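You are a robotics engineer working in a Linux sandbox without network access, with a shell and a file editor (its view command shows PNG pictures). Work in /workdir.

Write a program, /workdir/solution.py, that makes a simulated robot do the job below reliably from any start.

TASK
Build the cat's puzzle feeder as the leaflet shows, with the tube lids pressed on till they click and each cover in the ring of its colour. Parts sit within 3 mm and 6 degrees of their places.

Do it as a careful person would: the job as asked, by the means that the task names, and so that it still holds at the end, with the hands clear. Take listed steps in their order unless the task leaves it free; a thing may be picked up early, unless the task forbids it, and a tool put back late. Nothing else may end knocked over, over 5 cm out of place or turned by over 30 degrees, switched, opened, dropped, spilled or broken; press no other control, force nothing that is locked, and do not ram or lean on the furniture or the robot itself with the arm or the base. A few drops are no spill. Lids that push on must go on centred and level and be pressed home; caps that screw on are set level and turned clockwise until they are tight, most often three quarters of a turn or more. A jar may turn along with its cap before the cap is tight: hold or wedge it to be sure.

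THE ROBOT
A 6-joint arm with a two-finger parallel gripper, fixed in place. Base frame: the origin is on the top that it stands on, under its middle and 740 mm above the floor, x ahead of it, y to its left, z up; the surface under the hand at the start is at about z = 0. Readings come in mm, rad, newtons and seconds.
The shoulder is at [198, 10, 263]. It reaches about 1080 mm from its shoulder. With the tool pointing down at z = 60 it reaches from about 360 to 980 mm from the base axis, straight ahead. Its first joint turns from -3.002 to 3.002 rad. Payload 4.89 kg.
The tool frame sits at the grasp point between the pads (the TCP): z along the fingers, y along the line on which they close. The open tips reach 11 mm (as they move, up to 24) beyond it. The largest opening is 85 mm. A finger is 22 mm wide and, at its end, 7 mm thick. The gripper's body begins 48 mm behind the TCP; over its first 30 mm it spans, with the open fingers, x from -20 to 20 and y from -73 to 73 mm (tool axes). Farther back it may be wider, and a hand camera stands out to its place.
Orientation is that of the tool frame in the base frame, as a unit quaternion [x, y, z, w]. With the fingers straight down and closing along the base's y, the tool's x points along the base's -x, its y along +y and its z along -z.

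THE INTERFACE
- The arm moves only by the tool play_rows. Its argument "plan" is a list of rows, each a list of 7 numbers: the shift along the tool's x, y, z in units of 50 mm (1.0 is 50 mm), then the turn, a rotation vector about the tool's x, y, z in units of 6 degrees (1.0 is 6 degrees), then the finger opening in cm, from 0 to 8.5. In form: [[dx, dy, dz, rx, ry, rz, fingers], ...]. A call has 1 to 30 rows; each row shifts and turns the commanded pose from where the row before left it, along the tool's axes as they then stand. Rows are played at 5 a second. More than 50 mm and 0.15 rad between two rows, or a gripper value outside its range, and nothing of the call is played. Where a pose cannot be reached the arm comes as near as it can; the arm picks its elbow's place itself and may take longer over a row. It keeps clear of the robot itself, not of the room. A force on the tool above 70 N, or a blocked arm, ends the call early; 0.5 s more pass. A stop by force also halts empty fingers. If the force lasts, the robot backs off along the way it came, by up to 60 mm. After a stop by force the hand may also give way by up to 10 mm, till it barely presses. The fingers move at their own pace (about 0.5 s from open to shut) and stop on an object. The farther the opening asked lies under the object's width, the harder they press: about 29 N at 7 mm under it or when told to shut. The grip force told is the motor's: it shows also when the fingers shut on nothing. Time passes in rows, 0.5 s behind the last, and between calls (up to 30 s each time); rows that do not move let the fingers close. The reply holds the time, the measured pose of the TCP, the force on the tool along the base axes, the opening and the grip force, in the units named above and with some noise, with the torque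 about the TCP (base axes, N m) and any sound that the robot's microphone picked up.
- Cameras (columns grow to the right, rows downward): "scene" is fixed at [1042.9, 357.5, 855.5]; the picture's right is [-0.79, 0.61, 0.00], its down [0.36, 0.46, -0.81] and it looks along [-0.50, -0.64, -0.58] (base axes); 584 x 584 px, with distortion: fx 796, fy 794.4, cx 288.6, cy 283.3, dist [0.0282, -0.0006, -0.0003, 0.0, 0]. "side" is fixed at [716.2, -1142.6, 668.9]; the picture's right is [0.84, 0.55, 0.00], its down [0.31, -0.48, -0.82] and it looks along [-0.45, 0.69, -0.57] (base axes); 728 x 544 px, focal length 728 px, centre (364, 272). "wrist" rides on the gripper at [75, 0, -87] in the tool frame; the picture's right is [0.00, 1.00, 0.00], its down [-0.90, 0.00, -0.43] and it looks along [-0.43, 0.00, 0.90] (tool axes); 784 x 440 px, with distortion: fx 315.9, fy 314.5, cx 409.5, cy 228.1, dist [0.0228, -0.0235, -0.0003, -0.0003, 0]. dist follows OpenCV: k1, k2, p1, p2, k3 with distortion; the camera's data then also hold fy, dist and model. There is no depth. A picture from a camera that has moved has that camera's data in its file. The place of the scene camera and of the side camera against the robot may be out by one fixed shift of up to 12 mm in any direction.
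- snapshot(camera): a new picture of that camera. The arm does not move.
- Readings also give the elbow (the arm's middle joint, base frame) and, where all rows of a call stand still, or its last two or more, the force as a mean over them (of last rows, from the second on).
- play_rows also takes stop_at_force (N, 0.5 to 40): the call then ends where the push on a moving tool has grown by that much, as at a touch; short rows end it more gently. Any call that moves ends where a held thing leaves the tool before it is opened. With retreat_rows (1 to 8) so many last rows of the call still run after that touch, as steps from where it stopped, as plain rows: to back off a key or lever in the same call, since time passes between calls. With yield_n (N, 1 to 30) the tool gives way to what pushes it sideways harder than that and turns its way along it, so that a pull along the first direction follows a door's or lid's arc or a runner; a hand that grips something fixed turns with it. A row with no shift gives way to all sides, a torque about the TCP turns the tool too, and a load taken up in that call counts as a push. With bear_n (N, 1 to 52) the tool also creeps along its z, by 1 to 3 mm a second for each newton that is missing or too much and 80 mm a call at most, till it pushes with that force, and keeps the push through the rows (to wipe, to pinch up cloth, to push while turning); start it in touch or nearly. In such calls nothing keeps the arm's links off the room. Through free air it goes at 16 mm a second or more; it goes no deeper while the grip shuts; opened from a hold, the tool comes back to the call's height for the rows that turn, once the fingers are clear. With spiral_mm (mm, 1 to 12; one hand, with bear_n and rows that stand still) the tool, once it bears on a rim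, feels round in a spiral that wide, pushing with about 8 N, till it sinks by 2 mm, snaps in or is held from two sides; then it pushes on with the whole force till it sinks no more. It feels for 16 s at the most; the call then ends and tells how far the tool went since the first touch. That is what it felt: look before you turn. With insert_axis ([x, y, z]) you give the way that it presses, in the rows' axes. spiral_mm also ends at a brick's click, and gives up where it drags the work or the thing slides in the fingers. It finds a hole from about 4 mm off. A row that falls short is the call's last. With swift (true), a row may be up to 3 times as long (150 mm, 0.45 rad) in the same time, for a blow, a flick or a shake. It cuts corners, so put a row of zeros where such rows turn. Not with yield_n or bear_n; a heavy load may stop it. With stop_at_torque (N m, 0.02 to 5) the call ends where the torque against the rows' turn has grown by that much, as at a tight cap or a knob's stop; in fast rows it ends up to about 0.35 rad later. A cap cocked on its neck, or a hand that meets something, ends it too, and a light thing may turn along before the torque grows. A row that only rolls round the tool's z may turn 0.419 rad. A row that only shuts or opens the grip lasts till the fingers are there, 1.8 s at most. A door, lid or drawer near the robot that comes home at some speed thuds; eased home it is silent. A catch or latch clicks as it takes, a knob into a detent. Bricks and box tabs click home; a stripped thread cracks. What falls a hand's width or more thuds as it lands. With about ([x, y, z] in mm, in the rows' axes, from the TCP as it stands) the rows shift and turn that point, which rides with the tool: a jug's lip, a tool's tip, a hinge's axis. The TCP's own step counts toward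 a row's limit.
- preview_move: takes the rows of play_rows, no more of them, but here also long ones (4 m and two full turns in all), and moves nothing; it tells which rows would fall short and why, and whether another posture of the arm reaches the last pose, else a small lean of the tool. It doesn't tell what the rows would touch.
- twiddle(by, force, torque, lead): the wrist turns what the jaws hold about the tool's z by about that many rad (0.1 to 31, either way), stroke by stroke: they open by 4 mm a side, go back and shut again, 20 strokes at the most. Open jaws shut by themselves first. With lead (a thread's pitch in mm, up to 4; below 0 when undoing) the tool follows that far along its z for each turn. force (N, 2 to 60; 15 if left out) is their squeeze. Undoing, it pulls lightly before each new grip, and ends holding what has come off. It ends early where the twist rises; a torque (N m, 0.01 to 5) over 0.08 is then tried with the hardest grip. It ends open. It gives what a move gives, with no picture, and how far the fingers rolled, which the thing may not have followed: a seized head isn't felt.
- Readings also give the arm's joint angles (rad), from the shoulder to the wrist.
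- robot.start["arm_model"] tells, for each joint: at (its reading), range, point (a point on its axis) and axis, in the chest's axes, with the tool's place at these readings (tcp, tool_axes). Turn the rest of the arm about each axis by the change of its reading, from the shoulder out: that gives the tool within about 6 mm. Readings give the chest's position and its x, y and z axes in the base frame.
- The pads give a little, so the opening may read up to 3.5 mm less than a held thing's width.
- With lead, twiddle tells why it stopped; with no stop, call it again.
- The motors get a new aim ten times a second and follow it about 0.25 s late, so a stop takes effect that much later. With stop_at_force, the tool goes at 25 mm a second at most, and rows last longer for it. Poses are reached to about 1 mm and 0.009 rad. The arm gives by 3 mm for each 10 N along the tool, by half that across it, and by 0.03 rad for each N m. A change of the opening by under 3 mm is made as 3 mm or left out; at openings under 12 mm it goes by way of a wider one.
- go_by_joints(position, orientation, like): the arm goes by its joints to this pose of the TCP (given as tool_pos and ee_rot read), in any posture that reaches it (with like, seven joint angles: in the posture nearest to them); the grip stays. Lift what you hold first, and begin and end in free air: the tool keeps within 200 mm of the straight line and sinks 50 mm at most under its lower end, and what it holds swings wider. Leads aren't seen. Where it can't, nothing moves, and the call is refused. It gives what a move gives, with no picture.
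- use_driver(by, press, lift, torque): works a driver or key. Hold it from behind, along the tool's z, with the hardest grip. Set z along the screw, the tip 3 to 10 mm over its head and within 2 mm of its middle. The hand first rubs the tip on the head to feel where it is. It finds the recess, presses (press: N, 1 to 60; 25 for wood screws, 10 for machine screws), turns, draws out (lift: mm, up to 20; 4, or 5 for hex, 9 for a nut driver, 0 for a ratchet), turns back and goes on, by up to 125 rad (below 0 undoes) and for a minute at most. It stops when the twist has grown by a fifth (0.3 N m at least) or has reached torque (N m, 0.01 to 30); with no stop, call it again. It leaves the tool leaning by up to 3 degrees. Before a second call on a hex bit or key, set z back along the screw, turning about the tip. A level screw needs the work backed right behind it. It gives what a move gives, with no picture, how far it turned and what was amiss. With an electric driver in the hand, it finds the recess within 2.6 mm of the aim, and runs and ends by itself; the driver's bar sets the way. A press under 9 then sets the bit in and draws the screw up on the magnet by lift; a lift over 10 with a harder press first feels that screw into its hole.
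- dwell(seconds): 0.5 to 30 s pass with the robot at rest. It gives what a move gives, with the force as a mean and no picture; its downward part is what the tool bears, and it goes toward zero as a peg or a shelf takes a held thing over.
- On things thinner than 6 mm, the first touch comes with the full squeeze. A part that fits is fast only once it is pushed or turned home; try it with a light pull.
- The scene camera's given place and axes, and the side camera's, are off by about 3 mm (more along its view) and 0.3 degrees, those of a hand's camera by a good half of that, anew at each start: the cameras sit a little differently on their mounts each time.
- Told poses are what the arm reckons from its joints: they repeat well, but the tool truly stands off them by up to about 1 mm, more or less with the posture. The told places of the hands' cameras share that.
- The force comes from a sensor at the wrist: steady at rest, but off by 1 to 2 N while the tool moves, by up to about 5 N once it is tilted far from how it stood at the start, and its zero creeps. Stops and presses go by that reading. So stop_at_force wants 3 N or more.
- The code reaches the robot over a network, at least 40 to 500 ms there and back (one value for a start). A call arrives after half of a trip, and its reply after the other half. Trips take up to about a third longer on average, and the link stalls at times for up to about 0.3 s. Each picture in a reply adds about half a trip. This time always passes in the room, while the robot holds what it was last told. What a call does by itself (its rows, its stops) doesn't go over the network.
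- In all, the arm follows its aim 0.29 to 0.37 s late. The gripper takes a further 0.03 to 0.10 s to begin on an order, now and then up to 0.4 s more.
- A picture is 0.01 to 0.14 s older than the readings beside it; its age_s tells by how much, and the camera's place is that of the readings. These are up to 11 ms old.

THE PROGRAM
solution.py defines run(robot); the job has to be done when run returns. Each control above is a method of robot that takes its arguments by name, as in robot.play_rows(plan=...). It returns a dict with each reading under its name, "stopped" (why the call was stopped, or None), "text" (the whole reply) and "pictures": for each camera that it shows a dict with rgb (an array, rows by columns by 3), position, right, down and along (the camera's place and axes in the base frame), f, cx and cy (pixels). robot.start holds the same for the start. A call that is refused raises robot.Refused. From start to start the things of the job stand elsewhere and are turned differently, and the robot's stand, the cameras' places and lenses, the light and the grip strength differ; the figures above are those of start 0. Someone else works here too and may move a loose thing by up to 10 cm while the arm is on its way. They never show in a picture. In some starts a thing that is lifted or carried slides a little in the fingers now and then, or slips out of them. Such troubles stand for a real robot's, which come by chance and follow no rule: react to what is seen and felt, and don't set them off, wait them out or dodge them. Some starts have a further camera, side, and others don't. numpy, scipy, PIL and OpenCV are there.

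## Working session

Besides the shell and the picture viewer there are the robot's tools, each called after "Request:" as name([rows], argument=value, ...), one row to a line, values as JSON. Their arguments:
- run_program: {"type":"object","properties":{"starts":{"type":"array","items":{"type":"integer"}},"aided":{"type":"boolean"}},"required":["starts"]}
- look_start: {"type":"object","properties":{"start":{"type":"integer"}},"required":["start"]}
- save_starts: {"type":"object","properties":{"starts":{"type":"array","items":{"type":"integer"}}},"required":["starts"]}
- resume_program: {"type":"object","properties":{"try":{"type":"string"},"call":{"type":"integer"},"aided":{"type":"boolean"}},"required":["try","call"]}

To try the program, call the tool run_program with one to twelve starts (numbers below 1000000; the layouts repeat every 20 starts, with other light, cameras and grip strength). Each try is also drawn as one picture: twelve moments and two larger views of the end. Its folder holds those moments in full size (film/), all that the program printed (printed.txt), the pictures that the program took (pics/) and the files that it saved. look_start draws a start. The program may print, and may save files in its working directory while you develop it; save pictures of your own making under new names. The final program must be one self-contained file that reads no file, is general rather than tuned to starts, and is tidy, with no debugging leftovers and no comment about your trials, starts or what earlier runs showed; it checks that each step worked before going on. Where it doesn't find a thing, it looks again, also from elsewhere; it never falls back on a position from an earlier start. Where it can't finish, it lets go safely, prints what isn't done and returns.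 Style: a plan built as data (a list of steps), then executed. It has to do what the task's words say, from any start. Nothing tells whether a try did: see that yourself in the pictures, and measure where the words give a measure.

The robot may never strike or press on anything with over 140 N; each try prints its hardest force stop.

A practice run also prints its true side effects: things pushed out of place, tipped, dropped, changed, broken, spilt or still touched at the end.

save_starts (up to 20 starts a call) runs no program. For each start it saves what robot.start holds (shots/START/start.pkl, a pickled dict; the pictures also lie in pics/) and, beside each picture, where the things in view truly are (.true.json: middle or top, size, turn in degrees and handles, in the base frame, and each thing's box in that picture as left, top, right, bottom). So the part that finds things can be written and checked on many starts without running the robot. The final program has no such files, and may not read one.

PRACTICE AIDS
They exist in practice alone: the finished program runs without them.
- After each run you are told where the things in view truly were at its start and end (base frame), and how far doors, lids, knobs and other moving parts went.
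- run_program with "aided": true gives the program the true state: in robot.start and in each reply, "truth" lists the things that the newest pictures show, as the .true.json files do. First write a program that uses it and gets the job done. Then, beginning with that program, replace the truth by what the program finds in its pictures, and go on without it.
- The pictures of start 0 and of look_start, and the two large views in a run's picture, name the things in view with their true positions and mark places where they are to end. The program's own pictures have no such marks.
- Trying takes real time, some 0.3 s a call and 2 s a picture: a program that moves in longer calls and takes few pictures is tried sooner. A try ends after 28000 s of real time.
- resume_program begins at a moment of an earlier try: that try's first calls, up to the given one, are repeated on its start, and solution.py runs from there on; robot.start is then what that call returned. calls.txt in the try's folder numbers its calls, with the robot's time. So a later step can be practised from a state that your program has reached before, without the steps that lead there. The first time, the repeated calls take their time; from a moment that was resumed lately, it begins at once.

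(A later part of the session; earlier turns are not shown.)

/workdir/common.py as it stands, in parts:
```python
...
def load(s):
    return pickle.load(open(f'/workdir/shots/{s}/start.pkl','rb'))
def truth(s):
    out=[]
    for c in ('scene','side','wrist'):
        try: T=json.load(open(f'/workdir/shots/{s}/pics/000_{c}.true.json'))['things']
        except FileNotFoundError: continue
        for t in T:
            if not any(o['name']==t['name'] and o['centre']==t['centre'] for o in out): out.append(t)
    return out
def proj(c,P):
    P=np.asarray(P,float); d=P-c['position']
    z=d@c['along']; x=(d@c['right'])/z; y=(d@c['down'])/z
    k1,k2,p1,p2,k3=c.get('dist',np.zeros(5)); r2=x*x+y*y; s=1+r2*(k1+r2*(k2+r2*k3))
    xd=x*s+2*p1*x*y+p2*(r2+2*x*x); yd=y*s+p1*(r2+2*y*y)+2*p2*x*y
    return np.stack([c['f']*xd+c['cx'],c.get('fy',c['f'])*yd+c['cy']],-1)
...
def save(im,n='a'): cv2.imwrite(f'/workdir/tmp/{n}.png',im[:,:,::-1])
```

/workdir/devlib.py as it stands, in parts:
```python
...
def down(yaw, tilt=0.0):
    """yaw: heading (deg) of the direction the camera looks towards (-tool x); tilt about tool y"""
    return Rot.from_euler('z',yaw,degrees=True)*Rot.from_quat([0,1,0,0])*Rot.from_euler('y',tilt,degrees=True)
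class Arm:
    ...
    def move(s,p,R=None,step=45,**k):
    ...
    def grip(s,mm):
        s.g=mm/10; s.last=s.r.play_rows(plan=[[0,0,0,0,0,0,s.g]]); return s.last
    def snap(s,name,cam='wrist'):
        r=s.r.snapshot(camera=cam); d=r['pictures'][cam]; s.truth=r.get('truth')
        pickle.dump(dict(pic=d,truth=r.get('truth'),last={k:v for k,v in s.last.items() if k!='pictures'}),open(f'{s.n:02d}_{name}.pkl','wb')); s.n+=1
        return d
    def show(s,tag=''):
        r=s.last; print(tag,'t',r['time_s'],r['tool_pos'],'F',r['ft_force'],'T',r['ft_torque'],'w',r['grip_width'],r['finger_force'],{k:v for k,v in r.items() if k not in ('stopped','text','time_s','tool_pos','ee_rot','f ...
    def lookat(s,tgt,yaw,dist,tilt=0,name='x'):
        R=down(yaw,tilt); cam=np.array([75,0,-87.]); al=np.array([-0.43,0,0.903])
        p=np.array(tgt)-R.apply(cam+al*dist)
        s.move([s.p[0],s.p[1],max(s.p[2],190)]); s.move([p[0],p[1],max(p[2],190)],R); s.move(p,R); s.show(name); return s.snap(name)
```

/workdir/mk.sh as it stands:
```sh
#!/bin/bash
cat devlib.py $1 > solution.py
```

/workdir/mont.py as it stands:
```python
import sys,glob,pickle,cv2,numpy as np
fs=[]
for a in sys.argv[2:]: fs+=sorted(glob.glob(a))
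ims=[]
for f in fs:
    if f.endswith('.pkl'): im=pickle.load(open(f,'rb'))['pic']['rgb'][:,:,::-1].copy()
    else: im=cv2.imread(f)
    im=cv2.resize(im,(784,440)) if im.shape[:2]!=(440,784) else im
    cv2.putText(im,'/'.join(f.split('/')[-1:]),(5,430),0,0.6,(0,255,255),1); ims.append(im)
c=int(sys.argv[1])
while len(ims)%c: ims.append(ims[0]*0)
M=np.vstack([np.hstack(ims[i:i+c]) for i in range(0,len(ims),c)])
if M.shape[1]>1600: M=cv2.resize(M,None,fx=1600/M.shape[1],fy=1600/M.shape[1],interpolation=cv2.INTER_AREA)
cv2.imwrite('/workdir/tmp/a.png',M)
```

Request:
run_program(starts=[0], aided=true)

```text
start 0: the program ran to its end; ended at 108 s after 78 calls; force stops 0; side effects: none; picture: runs/006_start0/film.png
truly, at the start (base frame, mm): puzzle feeder base middle [348.0, -506.0, 12.0], turned 90.0 degrees; bamboo fork middle [214.0, -865.0, 58.0], turned -177.0 degrees; bamboo fork middle [305.0, -815.0, 64.0], turned 90.0 degrees; bamboo fork middle [305.0, -755.0, 64.0], turned 90.0 degrees; bamboo fork middle [476.0, -652.0, 58.0], turned -85.0 degrees; treat tube middle [308.0, -292.0, 45.0], turned 90.0 degrees; treat tube middle [308.0, -204.0, 45.0], turned 90.0 degrees; treat tube middle [308.0, -116.0, 45.0], turned 90.0 degrees; blue well cover middle [203.0, -622.0, 20.0], turned -134.0 degrees; red well cover middle [389.0, -700.0, 26.0], turned 90.0 degrees; green well cover middle [118.0, -774.0, 20.0], turned -55.0 degrees; tube lid middle [527.0, -248.0, 7.0], turned 96.0 degrees; tube lid middle [433.0, -183.0, 19.0], turned -166.0 degrees; tube lid middle [410.0, -66.0, 15.0], turned -100.0 degrees; puzzle feeder leaflet middle [43.0, -506.0, 133.0], turned 91.0 degrees; feeder tube board middle [346.0, -204.0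, 6.0], turned 90.0 degrees
truly, at the end (base frame, mm): puzzle feeder base middle [348.0, -506.0, 12.0], turned 90.0 degrees; bamboo fork middle [308.0, -599.0, 64.0], turned -90.0 degrees; bamboo fork middle [307.0, -537.0, 64.0], turned 90.0 degrees; bamboo fork middle [305.0, -755.0, 64.0], turned 92.0 degrees; bamboo fork middle [307.0, -413.0, 64.0], turned -90.0 degrees; treat tube middle [308.0, -292.0, 45.0], turned 90.0 degrees; treat tube middle [308.0, -204.0, 45.0], turned 90.0 degrees; treat tube middle [308.0, -116.0, 45.0], turned 90.0 degrees; blue well cover middle [203.0, -622.0, 20.0], turned -134.0 degrees; red well cover middle [389.0, -700.0, 26.0], turned 90.0 degrees; green well cover middle [118.0, -774.0, 20.0], turned -55.0 degrees; tube lid middle [527.0, -248.0, 7.0], turned 96.0 degrees; tube lid middle [433.0, -183.0, 19.0], turned -166.0 degrees; tube lid middle [410.0, -66.0, 15.0], turned -100.0 degrees; feeder fork board middle [345.0, -785.0, 6.0], turned 90.0 degrees; puzzle feeder leaflet middle [43.0, -506.0, 133.0], turned 91.0 degrees
 -90.0, 0)]
grip t 51.5 [304.1, -755.7, 113.1] F [-0.6, -0.1, -0.5] T [0.0, -0.1, -0.02] w 15.9 28.8 {'mean force': [-0.62, 0.24, -0.25]}
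  stopped: stopped in row 2: the held thing left the tool; the commanded pose is now the measured one
lift t 53.0 [304.0, -755.2, 152.7] F [-0.7, 0.1, -0.7] T [-0.02, -0.09, -0.03] w 0.0 22.4 {'stopped in row 2': 'the held thing left the tool; the commanded pose is now the measured one'}
hover err [ 0.7 -0.6  0.6] [ 0.002 -0.004  0.   ] [0.3, 0.4, 0.3] 58.9
down t 61.7 [307.0, -475.3, 102.0] F [0.2, 0.3, 0.2] T [-0.05, 0.04, -0.01] w 0.0 21.9 {}

[([348.0, -506.0, 12.0], 90.0, 0), ([214.0, -865.0, 58.0], -177.0, 0), ([305.0, -815.0, 64.0], 90.0, 0), ([305.0, -755.0, 64.0], 92.0, 0), ([307.0, -413.0, 64.0], -90.0, 0)]
grip t 72.2 [305.4, -815.1, 112.1] F [-0.2, 0.2, -0.6] T [-0.05, -0.02, 0.0] w 15.9 28.7 {'mean force': [0.04, 0.09, -0.03]}
lift t 73.6 [305.6, -815.3, 151.7] F [-0.3, 0.3, -1.2] T [-0.05, -0.04, -0.03] w 15.9 28.3 {}
hover err [ 0.5 -0.3 -0.3] [0.    0.006 0.   ] [0.2, 0.6, -0.3] 79.5
  stopped: stopped in row 1: the force on the tool changed by as much as was asked; the commanded pose now lies on the row's line, as far along as the tool got
down t 82.1 [307.5, -537.6, 112.1] F [-0.1, 0.5, 0.5] T [-0.04, -0.29, 0.0] w 15.9 28.5 {'stopped in row 1': "the force on the tool changed by as much as was asked; the commanded pose now lies on the row's line, as far along as the tool got"}

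[([348.0, -506.0, 12.0], 90.0, 0), ([214.0, -865.0, 58.0], -177.0, 0), ([307.0, -537.0, 64.0], 90.0, 0), ([305.0, -755.0, 64.0], 92.0, 0), ([307.0, -413.0, 64.0], -90.0, 0)]
grip t 93.8 [212.7, -864.1, 106.8] F [-1.2, 0.0, -0.2] T [-0.02, -0.15, -0.02] w 15.9 28.6 {'mean force': [-0.84, 0.29, 0.2]}
lift t 95.2 [212.9, -864.1, 146.9] F [0.1, 0.1, -1.1] T [-0.02, -0.01, -0.02] w 15.9 28.8 {}
hover err [-0.7  0.3 -0.4] [-0.002 -0.002 -0.002] [0.0, 0.4, -0.4] 101.8
  stopped: stopped in row 1: the force on the tool changed by as much as was asked; the commanded pose now lies on the row's line, as far along as the tool got
down t 104.6 [306.4, -598.7, 113.0] F [0.7, -0.1, 0.9] T [-0.07, -0.04, 0.01] w 15.9 28.9 {'stopped in row 1': "the force on the tool changed by as much as was asked; the commanded pose now lies on the row's line, as far along as the tool got"}

[([348.0, -506.0, 12.0], 90.0, 0), ([308.0, -599.0, 64.0], -90.0, 0), ([307.0, -537.0, 64.0], 90.0, 0), ([305.0, -755.0, 64.0], 92.0, 0), ([307.0, -413.0, 64.0], -90.0, 0)]
```

```bash
cd /workdir; head -27 runs/006_start0/printed.txt | cut -c1-200; python3 mont.py 2 'runs/006_start0/0[1-2]*.pkl' 'runs/006_start0/04*.pkl' 'runs/006_start0/13*.pkl' 
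```

```text
move err [ 0.3  0.2 -0.1] [0.002 0.002 0.   ] [-0.6, -0.2, 0.2] 1.6
dwell err [ 0.2  0.2 -0.1] [0. 0. 0.] [-0.8, 0.4, 0.2] 3.0
dwell err [ 0.2  0.2 -0.1] [0. 0. 0.] [-0.4, 0.2, 0.5] 5.9
[0.3, 0, 0] err [-0.1  0.2 -0.1] [0. 0. 0.] [-0.7, -0.1, 0.1] 7.0
[0.3, 0, 0] err [-0.4  0.2 -0.1] [0. 0. 0.] [-0.9, 0.5, 0.4] 8.3
[0.3, 0, 0] err [ 0.3 -0.1 -0.4] [0. 0. 0.] [-1.3, 0.1, 0.1] 9.4
[-0.3, 0, 0] err [ 0.6 -0.2 -0.4] [0. 0. 0.] [-1.1, 0.1, 0.0] 10.6
[-0.3, 0, 0] err [ 0.1  0.1 -0.3] [0. 0. 0.] [-0.3, 0.4, -0.2] 11.7
[0, 0.5, 0] err [ 0.2 -0.3 -0.4] [0. 0. 0.] [-0.5, 0.5, -0.3] 12.9
[0, 0.5, 0] err [ 0.1  0.2 -0.3] [0. 0. 0.] [-1.0, 0.3, -0.2] 14.0
[0, -0.5, 0] err [ 0.1  0.6 -0.4] [0. 0. 0.] [-1.1, 0.2, 0.1] 15.2
[0, 0, -10] err [0.  0.6 0. ] [0.002 0.    0.   ] [0.2, -0.5, 0.4] 16.4
[0, 0, -10] err [ 0.1  0.6 -0.3] [0. 0. 0.] [0.1, -0.2, -0.1] 17.6
[0, 0, 20] err [0.1 0.3 0. ] [0. 0. 0.] [-0.5, 0.0, -0.4] 18.8
[30, 0, 0] err [0.4 0.1 0. ] [0.    0.002 0.   ] [-0.7, 0.0, 0.4] 19.9
[-30, 0, 0] err [ 0.2  0.2 -0.2] [ 0.    -0.002  0.   ] [0.2, -0.1, -0.2] 21.1
[0, 30, 0] err [ 0.2  0.3 -0.8] [-0.002  0.     0.   ] [0.2, 0.2, 0.2] 22.3
[0, -30, 0] err [-0.1 -0.2  0.1] [0.002 0.    0.   ] [-0.7, -0.1, 0.3] 23.5
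grip t 30.3 [476.3, -652.1, 106.9] F [-0.1, 0.4, 0.2] T [-0.08, -0.03, -0.02] w 15.9 29.1 {'mean force': [-0.45, 0.82, -0.07]}
lift t 31.7 [476.0, -651.7, 146.7] F [-0.5, 0.2, -0.9] T [-0.02, -0.07, 0.01] w 15.9 29.1 {}
hover err [ 0.1  0.2 -0.3] [0.002 0.002 0.   ] [-0.2, 0.1, 0.0] 37.8
  stopped: stopped in row 1: the force on the tool changed by as much as was asked; the commanded pose now lies on the row's line, as far along as the tool got
down t 40.5 [307.1, -412.9, 112.9] F [-0.4, -0.2, 0.4] T [0.02, -0.1, -0.01] w 15.9 29.2 {'stopped in row 1': "the force on the tool changed by as much as was asked; the commanded pose now lies on the

[([348.0, -506.0, 12.0], 90.0, 0), ([214.0, -865.0, 58.0], -177.0, 0), ([305.0, -815.0, 64.0], 90.0, 0), ([305.0, -755.0, 64.0], 90.0, 0), ([307.0, -413.0, 64.0], -90.0, 0)]
grip t 51.5 [304.1, -755.7, 113.1] F [-0.6, -0.1, -0.5] T [0.0, -0.1, -0.02] w 15.9 28.8 {'mean force': [-0.62, 0.24, -0.25]}
  stopped: stopped in row 2: the held thing left the tool; the commanded pose is now the measured one
```

View /workdir/tmp/a.png

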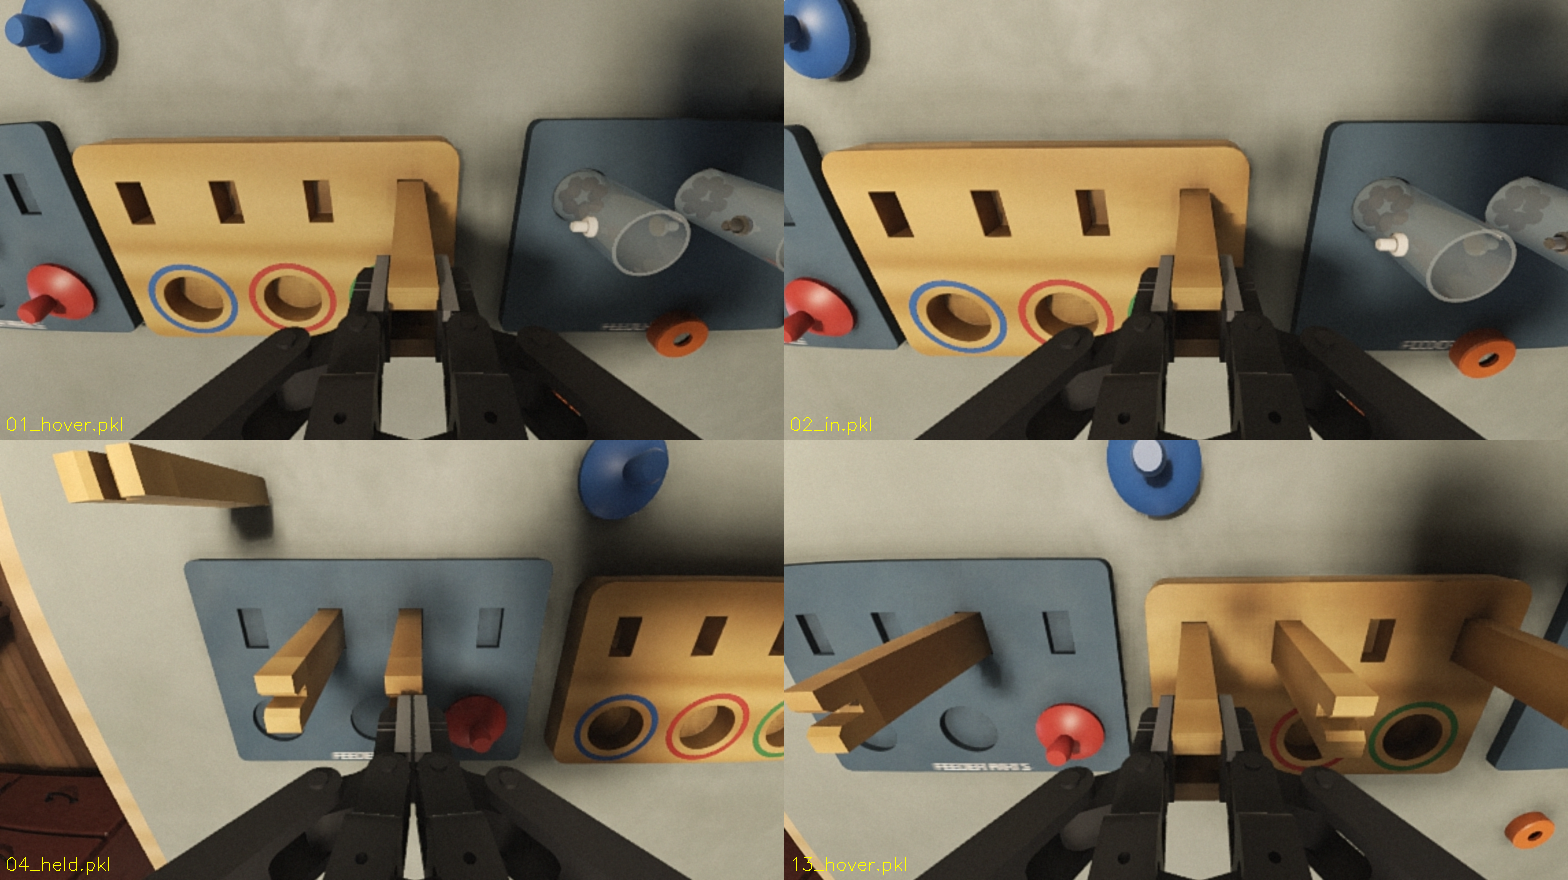

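```bash
cd /workdir; cat > e3.py <<'E'
def run(robot):
    a=Arm(robot)
    def tr(n):
        print('   TRUTH',[(t['centre'],t['yaw'],t['tilt']) for t in a.truth if n in t['name']])
    def pick(p,y,op):
        for i in range(3):
            a.g=op/10
            a.move([*a.p[:2],230]); a.move([p[0],p[1],230],down(y)); a.move(p); a.grip(0); a.show('grip')
            a.move(a.p+[0,0,40],step=20)
            if a.last['grip_width']>5: break
        a.snap('held')
    forks=[([476,-652,115],-85),([305,-755,121],90),([305,-815,121],90),([214,-865,115],-177)]
    for k,(p,yaw) in enumerate(forks):
        p=np.array(p,float); y=(yaw+90+90)%180-90
        pick(p+[0,0,-3],y,40)
        a.move([*a.p[:2],260]); 
        s=np.array([307,-506+93-62*k,24+112+5.]); a.move([*s[:2],260],down(0)); a.move(s)
        r=a.move(s-[0,0,35],stop_at_force=5); a.show('down')
        a.grip(35); a.move(a.p+[0,0,50])
    a.move([330,-506,200]); a.snap('forks'); tr('fork')
    for k,y in enumerate((-292,-204,-116)):
        pick(np.array([308,y,84.]),-90,60)
        s=np.array([307,-506+62-62*k,121+22+10.]); a.move([*a.p[:2],230]); a.move([*s[:2],230],down(-90)); a.move(s); a.snap('tubehover')
        r=a.move(s-[0,0,45],stop_at_force=4); a.show('down'); a.snap('tubein'); a.grip(55); a.move(a.p+[0,0,50]); a.snap('tubeafter'); tr('treat')
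    ztop=max(t['centre'][2] for t in a.truth if 'treat' in t['name'])+39
    for k,(p,off) in enumerate((([527,-248,24],0),([433,-183,36],1.5))):
        pick(np.array(p,float),-90,65)
        s=np.array([307+off,-506+62-62*k,ztop+24+6.]); a.move([*a.p[:2],230]); a.move([*s[:2],230],down(-90)); a.move(s); a.snap('lidhover')
        r=a.move(s-[0,0,20],stop_at_force=4); a.show('touch'); a.snap('lidtouch'); tr('lid')
        for i in range(8):
            r=a.move(a.p-[0,0,2]); a.show('push')
            if abs(r['ft_force'][2])>45: break
        a.snap('lidin'); tr('lid'); a.move(np.array(r['tool_pos'])); a.grip(60); a.move(a.p+[0,0,50]); a.snap('lidafter'); tr('lid'); tr('treat')
    for k,(p,y) in enumerate((([389,-700,6],-506),([203,-622,0],-506-78))):
        pick(np.array(p,float)+[0,0,46],-90 if k==0 else 0,40)
        s=np.array([389,y,24+46+6.]); a.move([*a.p[:2],230]); a.move([*s[:2],230],down(-90)); a.move(s); a.snap('coverhover')
        r=a.move(s-[0,0,25],stop_at_force=4); a.show('touch'); a.grip(35); a.move(a.p+[0,0,50]); a.snap('coverafter'); tr('cover')
    a.lookat([307,-506,100],180-5,200,-35,'front')
    a.lookat([348,-506,100],-90,200,0,'top')
E
./mk.sh e3.py
```

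```text
(no output)
```

Request:
run_program(starts=[0], aided=true)

```text
start 0: the program ran to its end; ended at 267 s after 181 calls; force stops 0; side effects: none; picture: runs/007_start0/film.png
truly, at the start (base frame, mm): puzzle feeder base middle [348.0, -506.0, 12.0], turned 90.0 degrees; bamboo fork middle [214.0, -865.0, 58.0], turned -177.0 degrees; bamboo fork middle [305.0, -815.0, 64.0], turned 90.0 degrees; bamboo fork middle [305.0, -755.0, 64.0], turned 90.0 degrees; bamboo fork middle [476.0, -652.0, 58.0], turned -85.0 degrees; treat tube middle [308.0, -292.0, 45.0], turned 90.0 degrees; treat tube middle [308.0, -204.0, 45.0], turned 90.0 degrees; treat tube middle [308.0, -116.0, 45.0], turned 90.0 degrees; blue well cover middle [203.0, -622.0, 20.0], turned -134.0 degrees; red well cover middle [389.0, -700.0, 26.0], turned 90.0 degrees; green well cover middle [118.0, -774.0, 20.0], turned -55.0 degrees; tube lid middle [527.0, -248.0, 7.0], turned 96.0 degrees; tube lid middle [433.0, -183.0, 19.0], turned -166.0 degrees; tube lid middle [410.0, -66.0, 15.0], turned -100.0 degrees; puzzle feeder leaflet middle [43.0, -506.0, 133.0], turned 91.0 degrees; feeder tube board middle [346.0, -204.0, 6.0], turned 90.0 degrees
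truly, at the end (base frame, mm): puzzle feeder base middle [348.0, -506.0, 12.0], turned 90.0 degrees; bamboo fork middle [308.0, -599.0, 64.0], turned -90.0 degrees; bamboo fork middle [308.0, -538.0, 64.0], turned 90.0 degrees; bamboo fork middle [308.0, -476.0, 64.0], turned 90.0 degrees; bamboo fork middle [307.0, -413.0, 64.0], turned -90.0 degrees; treat tube middle [308.0, -445.0, 93.0], turned 90.0 degrees; treat tube middle [308.0, -507.0, 93.0], turned 90.0 degrees; treat tube middle [308.0, -568.0, 93.0], turned 90.0 degrees; blue well cover middle [390.0, -584.0, 42.0], turned 136.0 degrees; red well cover middle [389.0, -505.0, 37.0], turned 90.0 degrees; green well cover middle [118.0, -774.0, 20.0], turned -55.0 degrees; tube lid middle [308.0, -445.0, 128.0], turned 103.0 degrees; tube lid middle [310.0, -508.0, 133.0], turned -161.0 degrees; tube lid middle [410.0, -66.0, 15.0], turned -100.0 degrees; puzzle feeder leaflet middle [43.0, -506.0, 133.0], turned 91.0 degrees; feeder fork board middle [345.0, -785.0, 6.0], turned 90.0 degrees
7.9, -507.2, 150.4] F [-1.1, 1.2, 9.5] T [-0.14, 0.0, -0.02] w 42.3 28.7 {}
push t 200.8 [308.2, -507.5, 150.2] F [-2.0, 1.7, 13.9] T [-0.12, 0.03, -0.02] w 42.3 28.2 {}
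push t 202.0 [307.9, -507.3, 150.1] F [-1.8, 1.2, 15.5] T [-0.11, 0.02, -0.02] w 42.3 29.2 {}
push t 203.2 [307.9, -508.2, 150.2] F [-2.8, 1.8, 20.4] T [-0.1, 0.03, -0.02] w 42.3 29.0 {}
push t 204.4 [307.9, -507.9, 149.7] F [-3.6, 1.6, 24.4] T [-0.08, -0.01, -0.03] w 42.3 29.3 {}
push t 205.6 [307.3, -508.1, 146.5] F [-2.9, 1.7, 22.8] T [-0.07, -0.04, -0.03] w 42.3 29.2 {}
push t 206.7 [307.8, -508.0, 146.2] F [-3.4, 1.7, 27.2] T [-0.07, -0.05, -0.03] w 42.3 29.0 {}
   TRUTH [([309.0, -446.0, 129.0], 107.0, 1), ([308.0, -508.0, 132.0], -165.0, 2), ([410.0, -66.0, 15.0], -100.0, 26)]
   TRUTH [([307.0, -445.0, 128.0], 103.0, 0), ([310.0, -507.0, 133.0], -165.0, 17), ([410.0, -66.0, 15.0], -100.0, 26)]
   TRUTH [([307.0, -445.0, 93.0], 91.0, 0), ([306.0, -507.0, 93.0], 90.0, 4), ([308.0, -568.0, 93.0], 90.0, 0)]
grip t 218.4 [389.6, -699.2, 52.5] F [-0.4, 0.0, 0.1] T [-0.01, -0.02, -0.04] w 17.7 28.5 {'mean force': [-0.3, -0.01, 0.23]}
  stopped: stopped in row 1: the force on the tool changed by as much as was asked; the commanded pose now lies on the row's line, as far along as the tool got
touch t 228.1 [389.5, -504.3, 67.5] F [2.8, 0.0, -0.1] T [-0.02, 0.25, -0.04] w 17.7 28.8 {'stopped in row 1': "the force on the tool changed by as much as was asked; the commanded pose now lies on the row's line, as far along as the tool got"}
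   TRUTH [([203.0, -622.0, 20.0], -134.0, 0), ([389.0, -505.0, 37.0], 90.0, 0), ([118.0, -774.0, 20.0], -55.0, 0)]
grip t 239.8 [202.1, -622.6, 44.9] F [0.0, 0.3, 0.6] T [-0.04, 0.02, -0.04] w 17.7 29.1 {'mean force': [-0.01, 0.05, 0.36]}
  stopped: stopped in row 1: the force on the tool changed by as much as was asked; the commanded pose now lies on the row's line, as far along as the tool got
touch t 250.6 [388.0, -584.6, 68.7] F [0.1, -0.2, -0.3] T [0.01, 0.02, -0.01] w 17.7 28.7 {'stopped in row 1': "the force on the tool changed by as much as was asked; the commanded pose now lies on the row's line, as far along as the tool got"}
   TRUTH [([390.0, -584.0, 42.0], 136.0, 11), ([389.0, -505.0, 37.0], 90.0, 0), ([118.0, -774.0, 20.0], -55.0, 0)]
front t 259.8 [369.2, -511.3, 169.9] F [0.1, -0.1, 0.0] T [-0.08, 0.06, -0.16] w 34.8 0.0 {}
top t 266.3 [347.8, -494.9, 193.2] F [0.3, 0.2, -0.5] T [-0.03, 0.07, -0.03] w 34.8 0.1 {'mean force': [0.38, 0.06, -0.34]}
```

```bash
cd /workdir; grep -v stopped: runs/007_start0/printed.txt | sed 's/{.stopped.*//; s/{.mean force.*//' | cut -c1-190 | head -42; ls runs/007_start0/*.pkl | xargs -n1 basename | tr '\n' ' '; R=runs/007_start0; python3 mont.py 2 $R/06*pkl $R/11*pkl $R/18*pkl $R/20*pkl $R/26*pkl $R/28*pkl $R/*front.pkl $R/*top.pkl
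```

```text
grip t 6.7 [475.8, -651.9, 112.4] F [-0.2, 0.5, 0.5] T [-0.1, 0.01, -0.01] w 15.9 29.1 
down t 16.3 [307.5, -413.0, 118.4] F [0.1, -1.3, 1.0] T [0.03, -0.01, -0.03] w 15.9 28.5 
grip t 26.1 [303.5, -754.4, 117.4] F [-0.3, -0.2, 0.1] T [-0.01, -0.01, 0.0] w 15.9 28.7 
down t 35.5 [306.1, -475.0, 119.4] F [-1.0, -0.7, 0.8] T [-0.09, 0.02, 0.01] w 15.9 28.9 
grip t 45.1 [304.0, -814.9, 117.8] F [-0.3, -0.2, 0.1] T [0.04, -0.04, 0.01] w 15.9 28.9 
down t 54.7 [307.1, -537.0, 117.9] F [-0.8, -0.4, 0.1] T [-0.04, -0.12, 0.0] w 15.9 28.7 
grip t 64.9 [214.7, -864.9, 111.6] F [0.1, 0.3, -0.1] T [-0.02, 0.03, 0.0] w 15.9 28.8 
down t 75.2 [307.5, -599.2, 121.5] F [0.6, 0.4, -0.1] T [-0.13, -0.02, -0.01] w 15.9 29.0 
   TRUTH [([308.0, -599.0, 64.0], -90.0, 0), ([308.0, -537.0, 64.0], 90.0, 0), ([308.0, -475.0, 64.0], 90.0, 0), ([307.0, -413.0, 64.0], -90.0, 0), ([345.0, -785.0, 6.0], 90.0, 0)]
grip t 89.0 [306.4, -291.9, 84.4] F [0.0, 0.7, -0.2] T [-0.1, 0.0, -0.01] w 38.1 29.0 
down t 98.1 [306.2, -444.0, 131.9] F [-0.1, -0.1, 1.0] T [0.01, -0.08, 0.0] w 38.1 29.0 
   TRUTH [([307.0, -444.0, 93.0], 91.0, 0), ([308.0, -204.0, 45.0], 90.0, 0), ([308.0, -116.0, 45.0], 90.0, 0)]
grip t 108.4 [306.9, -203.6, 84.6] F [0.3, -0.2, -0.7] T [0.04, 0.04, -0.02] w 38.1 28.7 
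down t 118.2 [307.1, -505.8, 132.3] F [-0.2, -0.1, 0.4] T [0.01, -0.06, -0.01] w 38.1 28.7 
   TRUTH [([307.0, -443.0, 93.0], 91.0, 0), ([307.0, -506.0, 93.0], 90.0, 0), ([308.0, -116.0, 45.0], 90.0, 0)]
grip t 130.0 [308.3, -116.4, 84.4] F [-0.4, 0.6, -0.4] T [-0.08, -0.04, 0.0] w 38.1 28.7 
down t 140.5 [306.2, -568.2, 132.2] F [-0.5, 0.3, 0.2] T [-0.05, -0.11, -0.03] w 38.1 28.2 
   TRUTH [([307.0, -444.0, 93.0], 91.0, 0), ([308.0, -506.0, 93.0], 91.0, 0), ([307.0, -567.0, 93.0], 90.0, 0)]
grip t 152.3 [526.1, -247.4, 24.6] F [-0.1, 0.2, -0.7] T [-0.05, -0.01, -0.02] w 43.5 29.0 
touch t 162.2 [306.8, -444.2, 146.6] F [-0.3, 0.6, -0.7] T [-0.1, -0.02, 0.0] w 43.2 28.1 {'heard': 'snap', 'stopped in row 1': "the force on the tool changed by as much as was asked; the co
   TRUTH [([307.0, -445.0, 129.0], 101.0, 0), ([433.0, -183.0, 19.0], -166.0, 0), ([410.0, -66.0, 15.0], -100.0, 26)]
push t 163.8 [306.8, -444.5, 146.3] F [-0.5, 0.3, 2.5] T [-0.01, -0.04, 0.0] w 43.2 27.8 {}
push t 165.1 [307.0, -444.8, 146.2] F [-0.2, 0.9, 6.5] T [-0.05, 0.03, -0.01] w 43.2 27.9 {}
push t 166.2 [306.7, -445.0, 146.1] F [0.4, 0.9, 11.6] T [-0.03, -0.01, -0.01] w 43.2 27.3 {}
push t 167.4 [307.1, -445.5, 145.0] F [-1.3, 0.9, 13.6] T [-0.06, 0.0, -0.05] w 42.9 27.2 {}
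push t 168.6 [307.0, -445.6, 144.9] F [-1.3, 1.0, 18.7] T [-0.02, -0.03, -0.04] w 42.9 26.5 {}
push t 169.8 [307.2, -445.9, 144.3] F [-1.1, 1.9, 21.1] T [-0.04, 0.01, -0.05] w 42.9 26.8 {}
push t 170.9 [307.3, -446.3, 142.4] F [-1.1, 1.4, 20.2] T [0.02, -0.05, -0.05] w 42.3 26.8 {}
push t 172.1 [306.9, -446.5, 142.1] F [-0.7, 1.9, 24.9] T [0.02, -0.06, -0.04] w 42.3 26.6 {}
   TRUTH [([307.0, -447.0, 128.0], 105.0, 0), ([433.0, -183.0, 19.0], -166.0, 0), ([410.0, -66.0, 15.0], -100.0, 26)]
   TRUTH [([307.0, -446.0, 129.0], 105.0, 0), ([433.0, -183.0, 19.0], -166.0, 0), ([410.0, -66.0, 15.0], -100.0, 26)]
   TRUTH [([307.0, -446.0, 93.0], 92.0, 0), ([308.0, -507.0, 93.0], 91.0, 0), ([307.0, -567.0, 93.0], 90.0, 0)]
grip t 185.2 [431.8, -182.4, 36.3] F [-0.6, -0.1, 0.4] T [0.01, -0.08, -0.01] w 42.3 29.0 
touch t 196.8 [308.2, -507.3, 150.7] F [-0.2, 0.1, 0.8] T [-0.04, 0.06, -0.01] w 42.3 29.2 
   TRUTH [([309.0, -445.0, 129.0], 107.0, 1), ([308.0, -507.0, 133.0], -166.0, 1), ([410.0, -66.0, 15.0], -100.0, 26)]
push t 198.4 [308.7, -506.8, 150.7] F [-1.2, 0.4, 4.6] T [-0.09, -0.01, -0.02] w 42.3 28.5 {}
push t 199.6 [307.9, -507.2, 150.4] F [-1.1, 1.2, 9.5] T [-0.14, 0.0, -0.02] w 42.3 28.7 {}
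push t 200.8 [308.2, -507.5, 150.2] F [-2.0, 1.7, 13.9] T [-0.12, 0.03, -0.02] w 42.3 28.2 {}
push t 202.0 [307.9, -507.3, 150.1] F [-1.8, 1.2, 15.5] T [-0.11, 0.02, -0.02] w 42.3 29.2 {}
push t 203.2 [307.9, -508.2, 150.2] F [-2.8, 1.8, 20.4] T [-0.1, 0.03, -0.02] w 42.3 29.0 {}
push t 204.4 [307.9, -507.9, 149.7] F [-3.6, 1.6, 24.4] T [-0.08, -0.01, -0.03] w 42.3 29.3 {}
push t 205.6 [307.3, -508.1, 146.5] F [-2.9, 1.7, 22.8] T [-0.07, -0.04, -0.03] w 42.3 29.2 {}
00_held.pkl 01_held.pkl 02_held.pkl 03_held.pkl 04_forks.pkl 05_held.pkl 06_tubehover.pkl 07_tubein.pkl 08_tubeafter.pkl 09_held.pkl 10_tubehover.pkl 11_tubein.pkl 12_tubeafter.pkl 13_held.pkl 14_tubehover.pkl 15_tubein.pkl 16_tubeafter.pkl 17_held.pkl 18_lidhover.pkl 19_lidtouch.pkl 20_lidin.pkl 21_lidafter.pkl 22_held.pkl 23_lidhover.pkl 24_lidtouch.pkl 25_lidin.pkl 26_lidafter.pkl 27_held.pkl 28_coverhover.pkl 29_coverafter.pkl 30_held.pkl 31_coverhover.pkl 32_coverafter.pkl 33_front.pkl 34_top.pkl 
```

View /workdir/tmp/a.png

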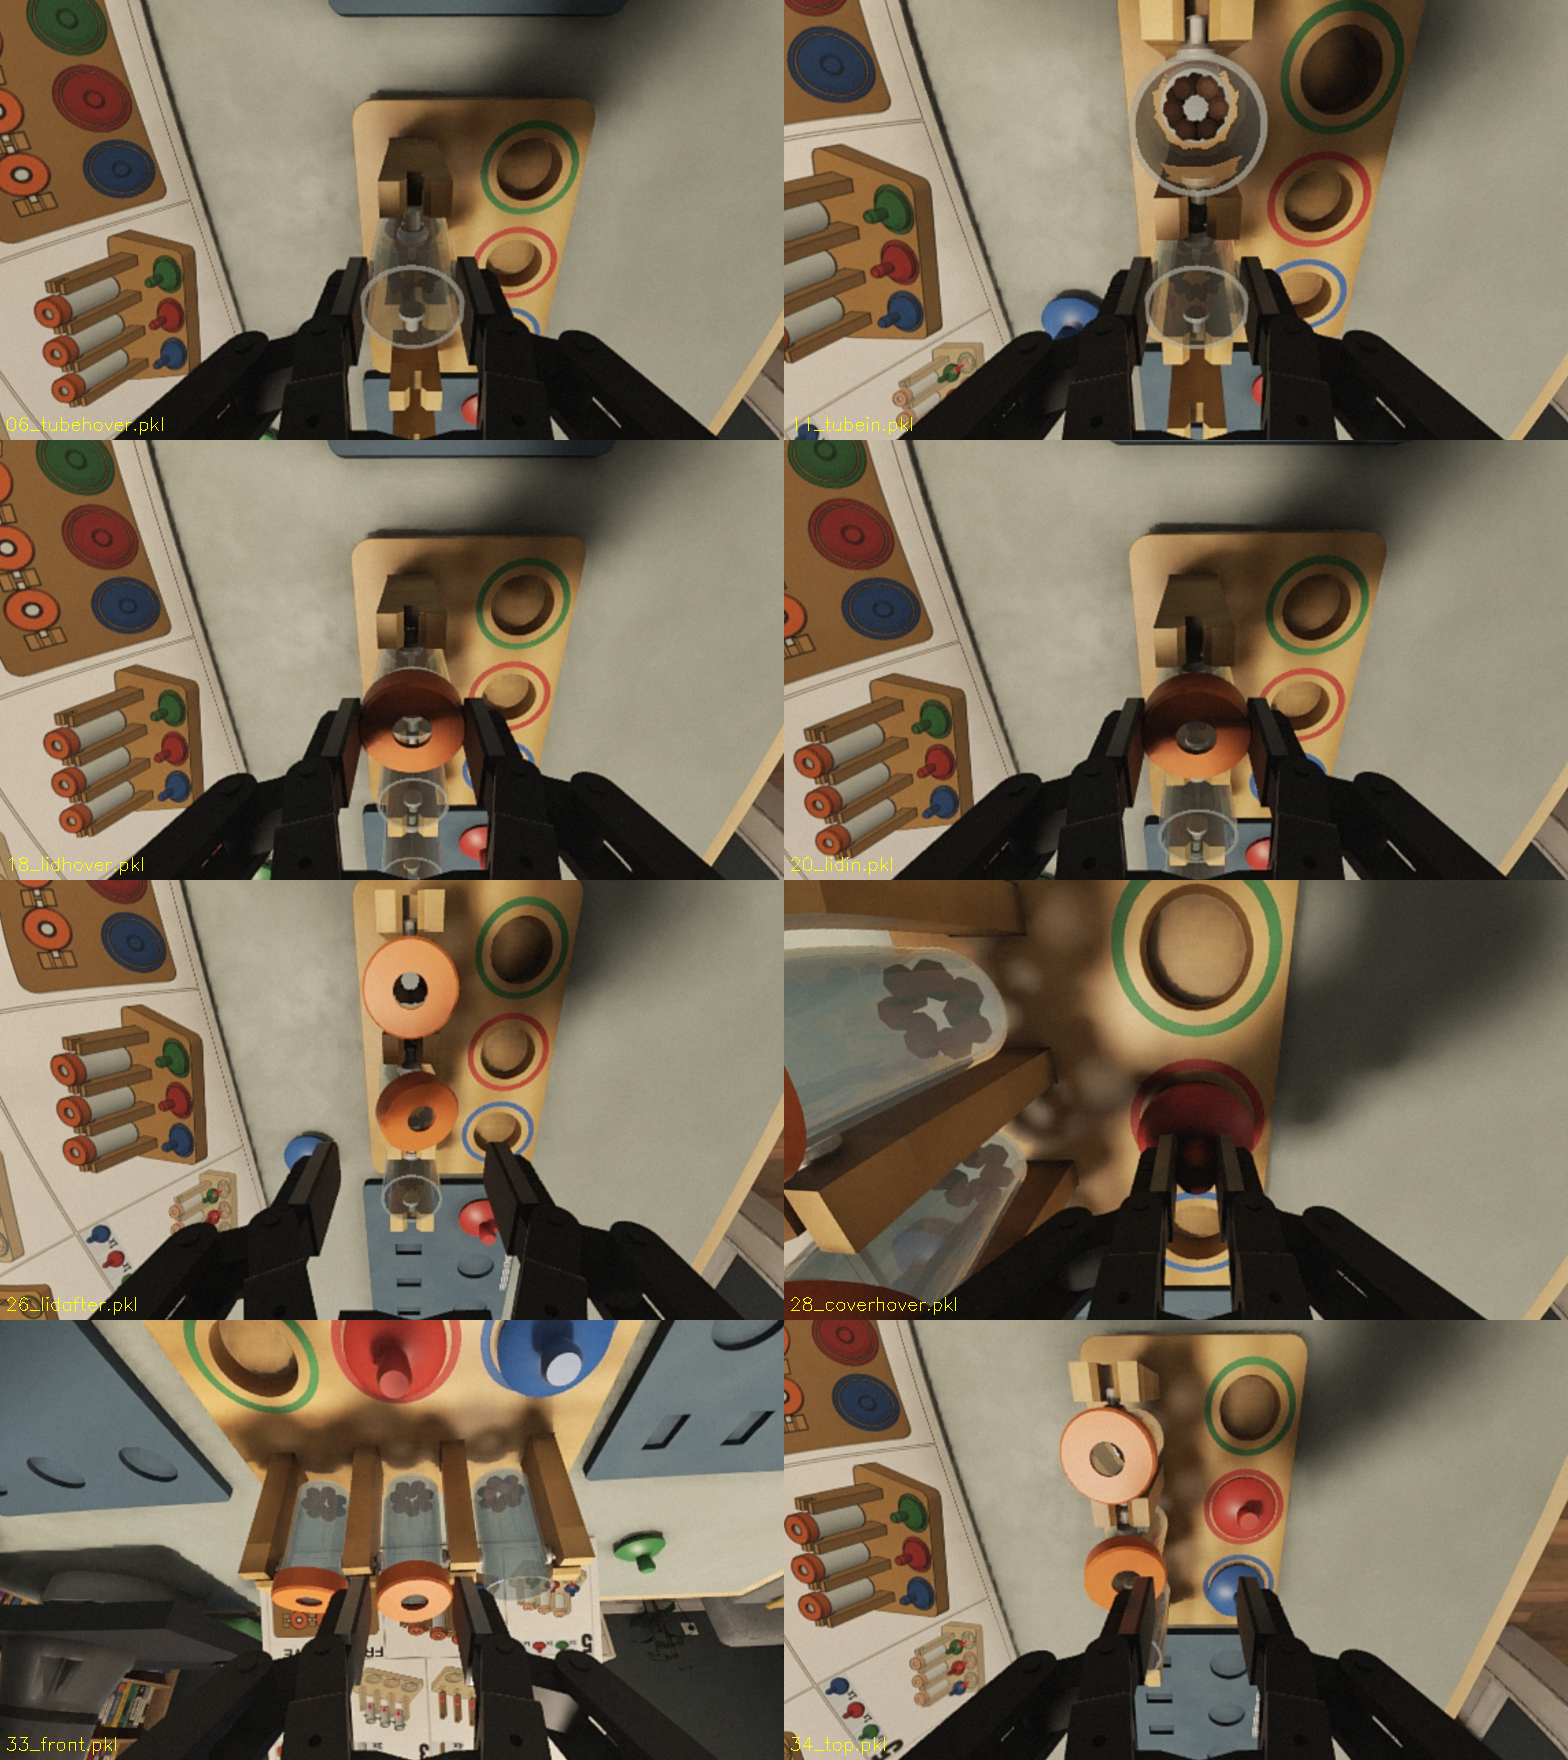

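```bash
cd /workdir
python3 -c "
from common import *
def line(im,c,a,b,col,k=1):
    P=proj(c,np.linspace(a,b,30))*k
    cv2.polylines(im,[np.round(P*16).astype(np.int32)],False,col,1,cv2.LINE_AA,4)
out=[]
for s,cam in ((7,'side'),(12,'scene'),(2,'wrist'),(12,'wrist')):
    c=load(s)['pictures'][cam]; im=c['rgb'].copy()
    t=[t for t in truth(s) if 'leaflet' in t['name']][0]; a=np.radians(t['yaw']); ex=np.array([np.cos(a),np.sin(a),0]); ey=np.array([-np.sin(a),np.cos(a),0]); o=np.array([*t['centre'][:2],0])
    C=[o+ex*x+ey*y+[0,0,z] for x,y,z in ((-210,-96,0),(210,-96,0),(210,38,265),(-210,38,265))]
    for i in range(4): line(im,c,C[i],C[(i+1)%4],(255,0,255))
    C=[np.array(p,float) for p in ((150,-190,100),(150,190,100),(-150,190,100),(-150,-190,100))]
    for i in range(4): line(im,c,C[i],C[(i+1)%4],(255,255,0))
    o=np.zeros((584,784,3),np.uint8); o[:im.shape[0],:im.shape[1]]=(255*(im/255.)**.7); out.append(o)
save(np.vstack([np.hstack(out[:2]),np.hstack(out[2:])[:440]]))
"
```

```text
(no output)
```

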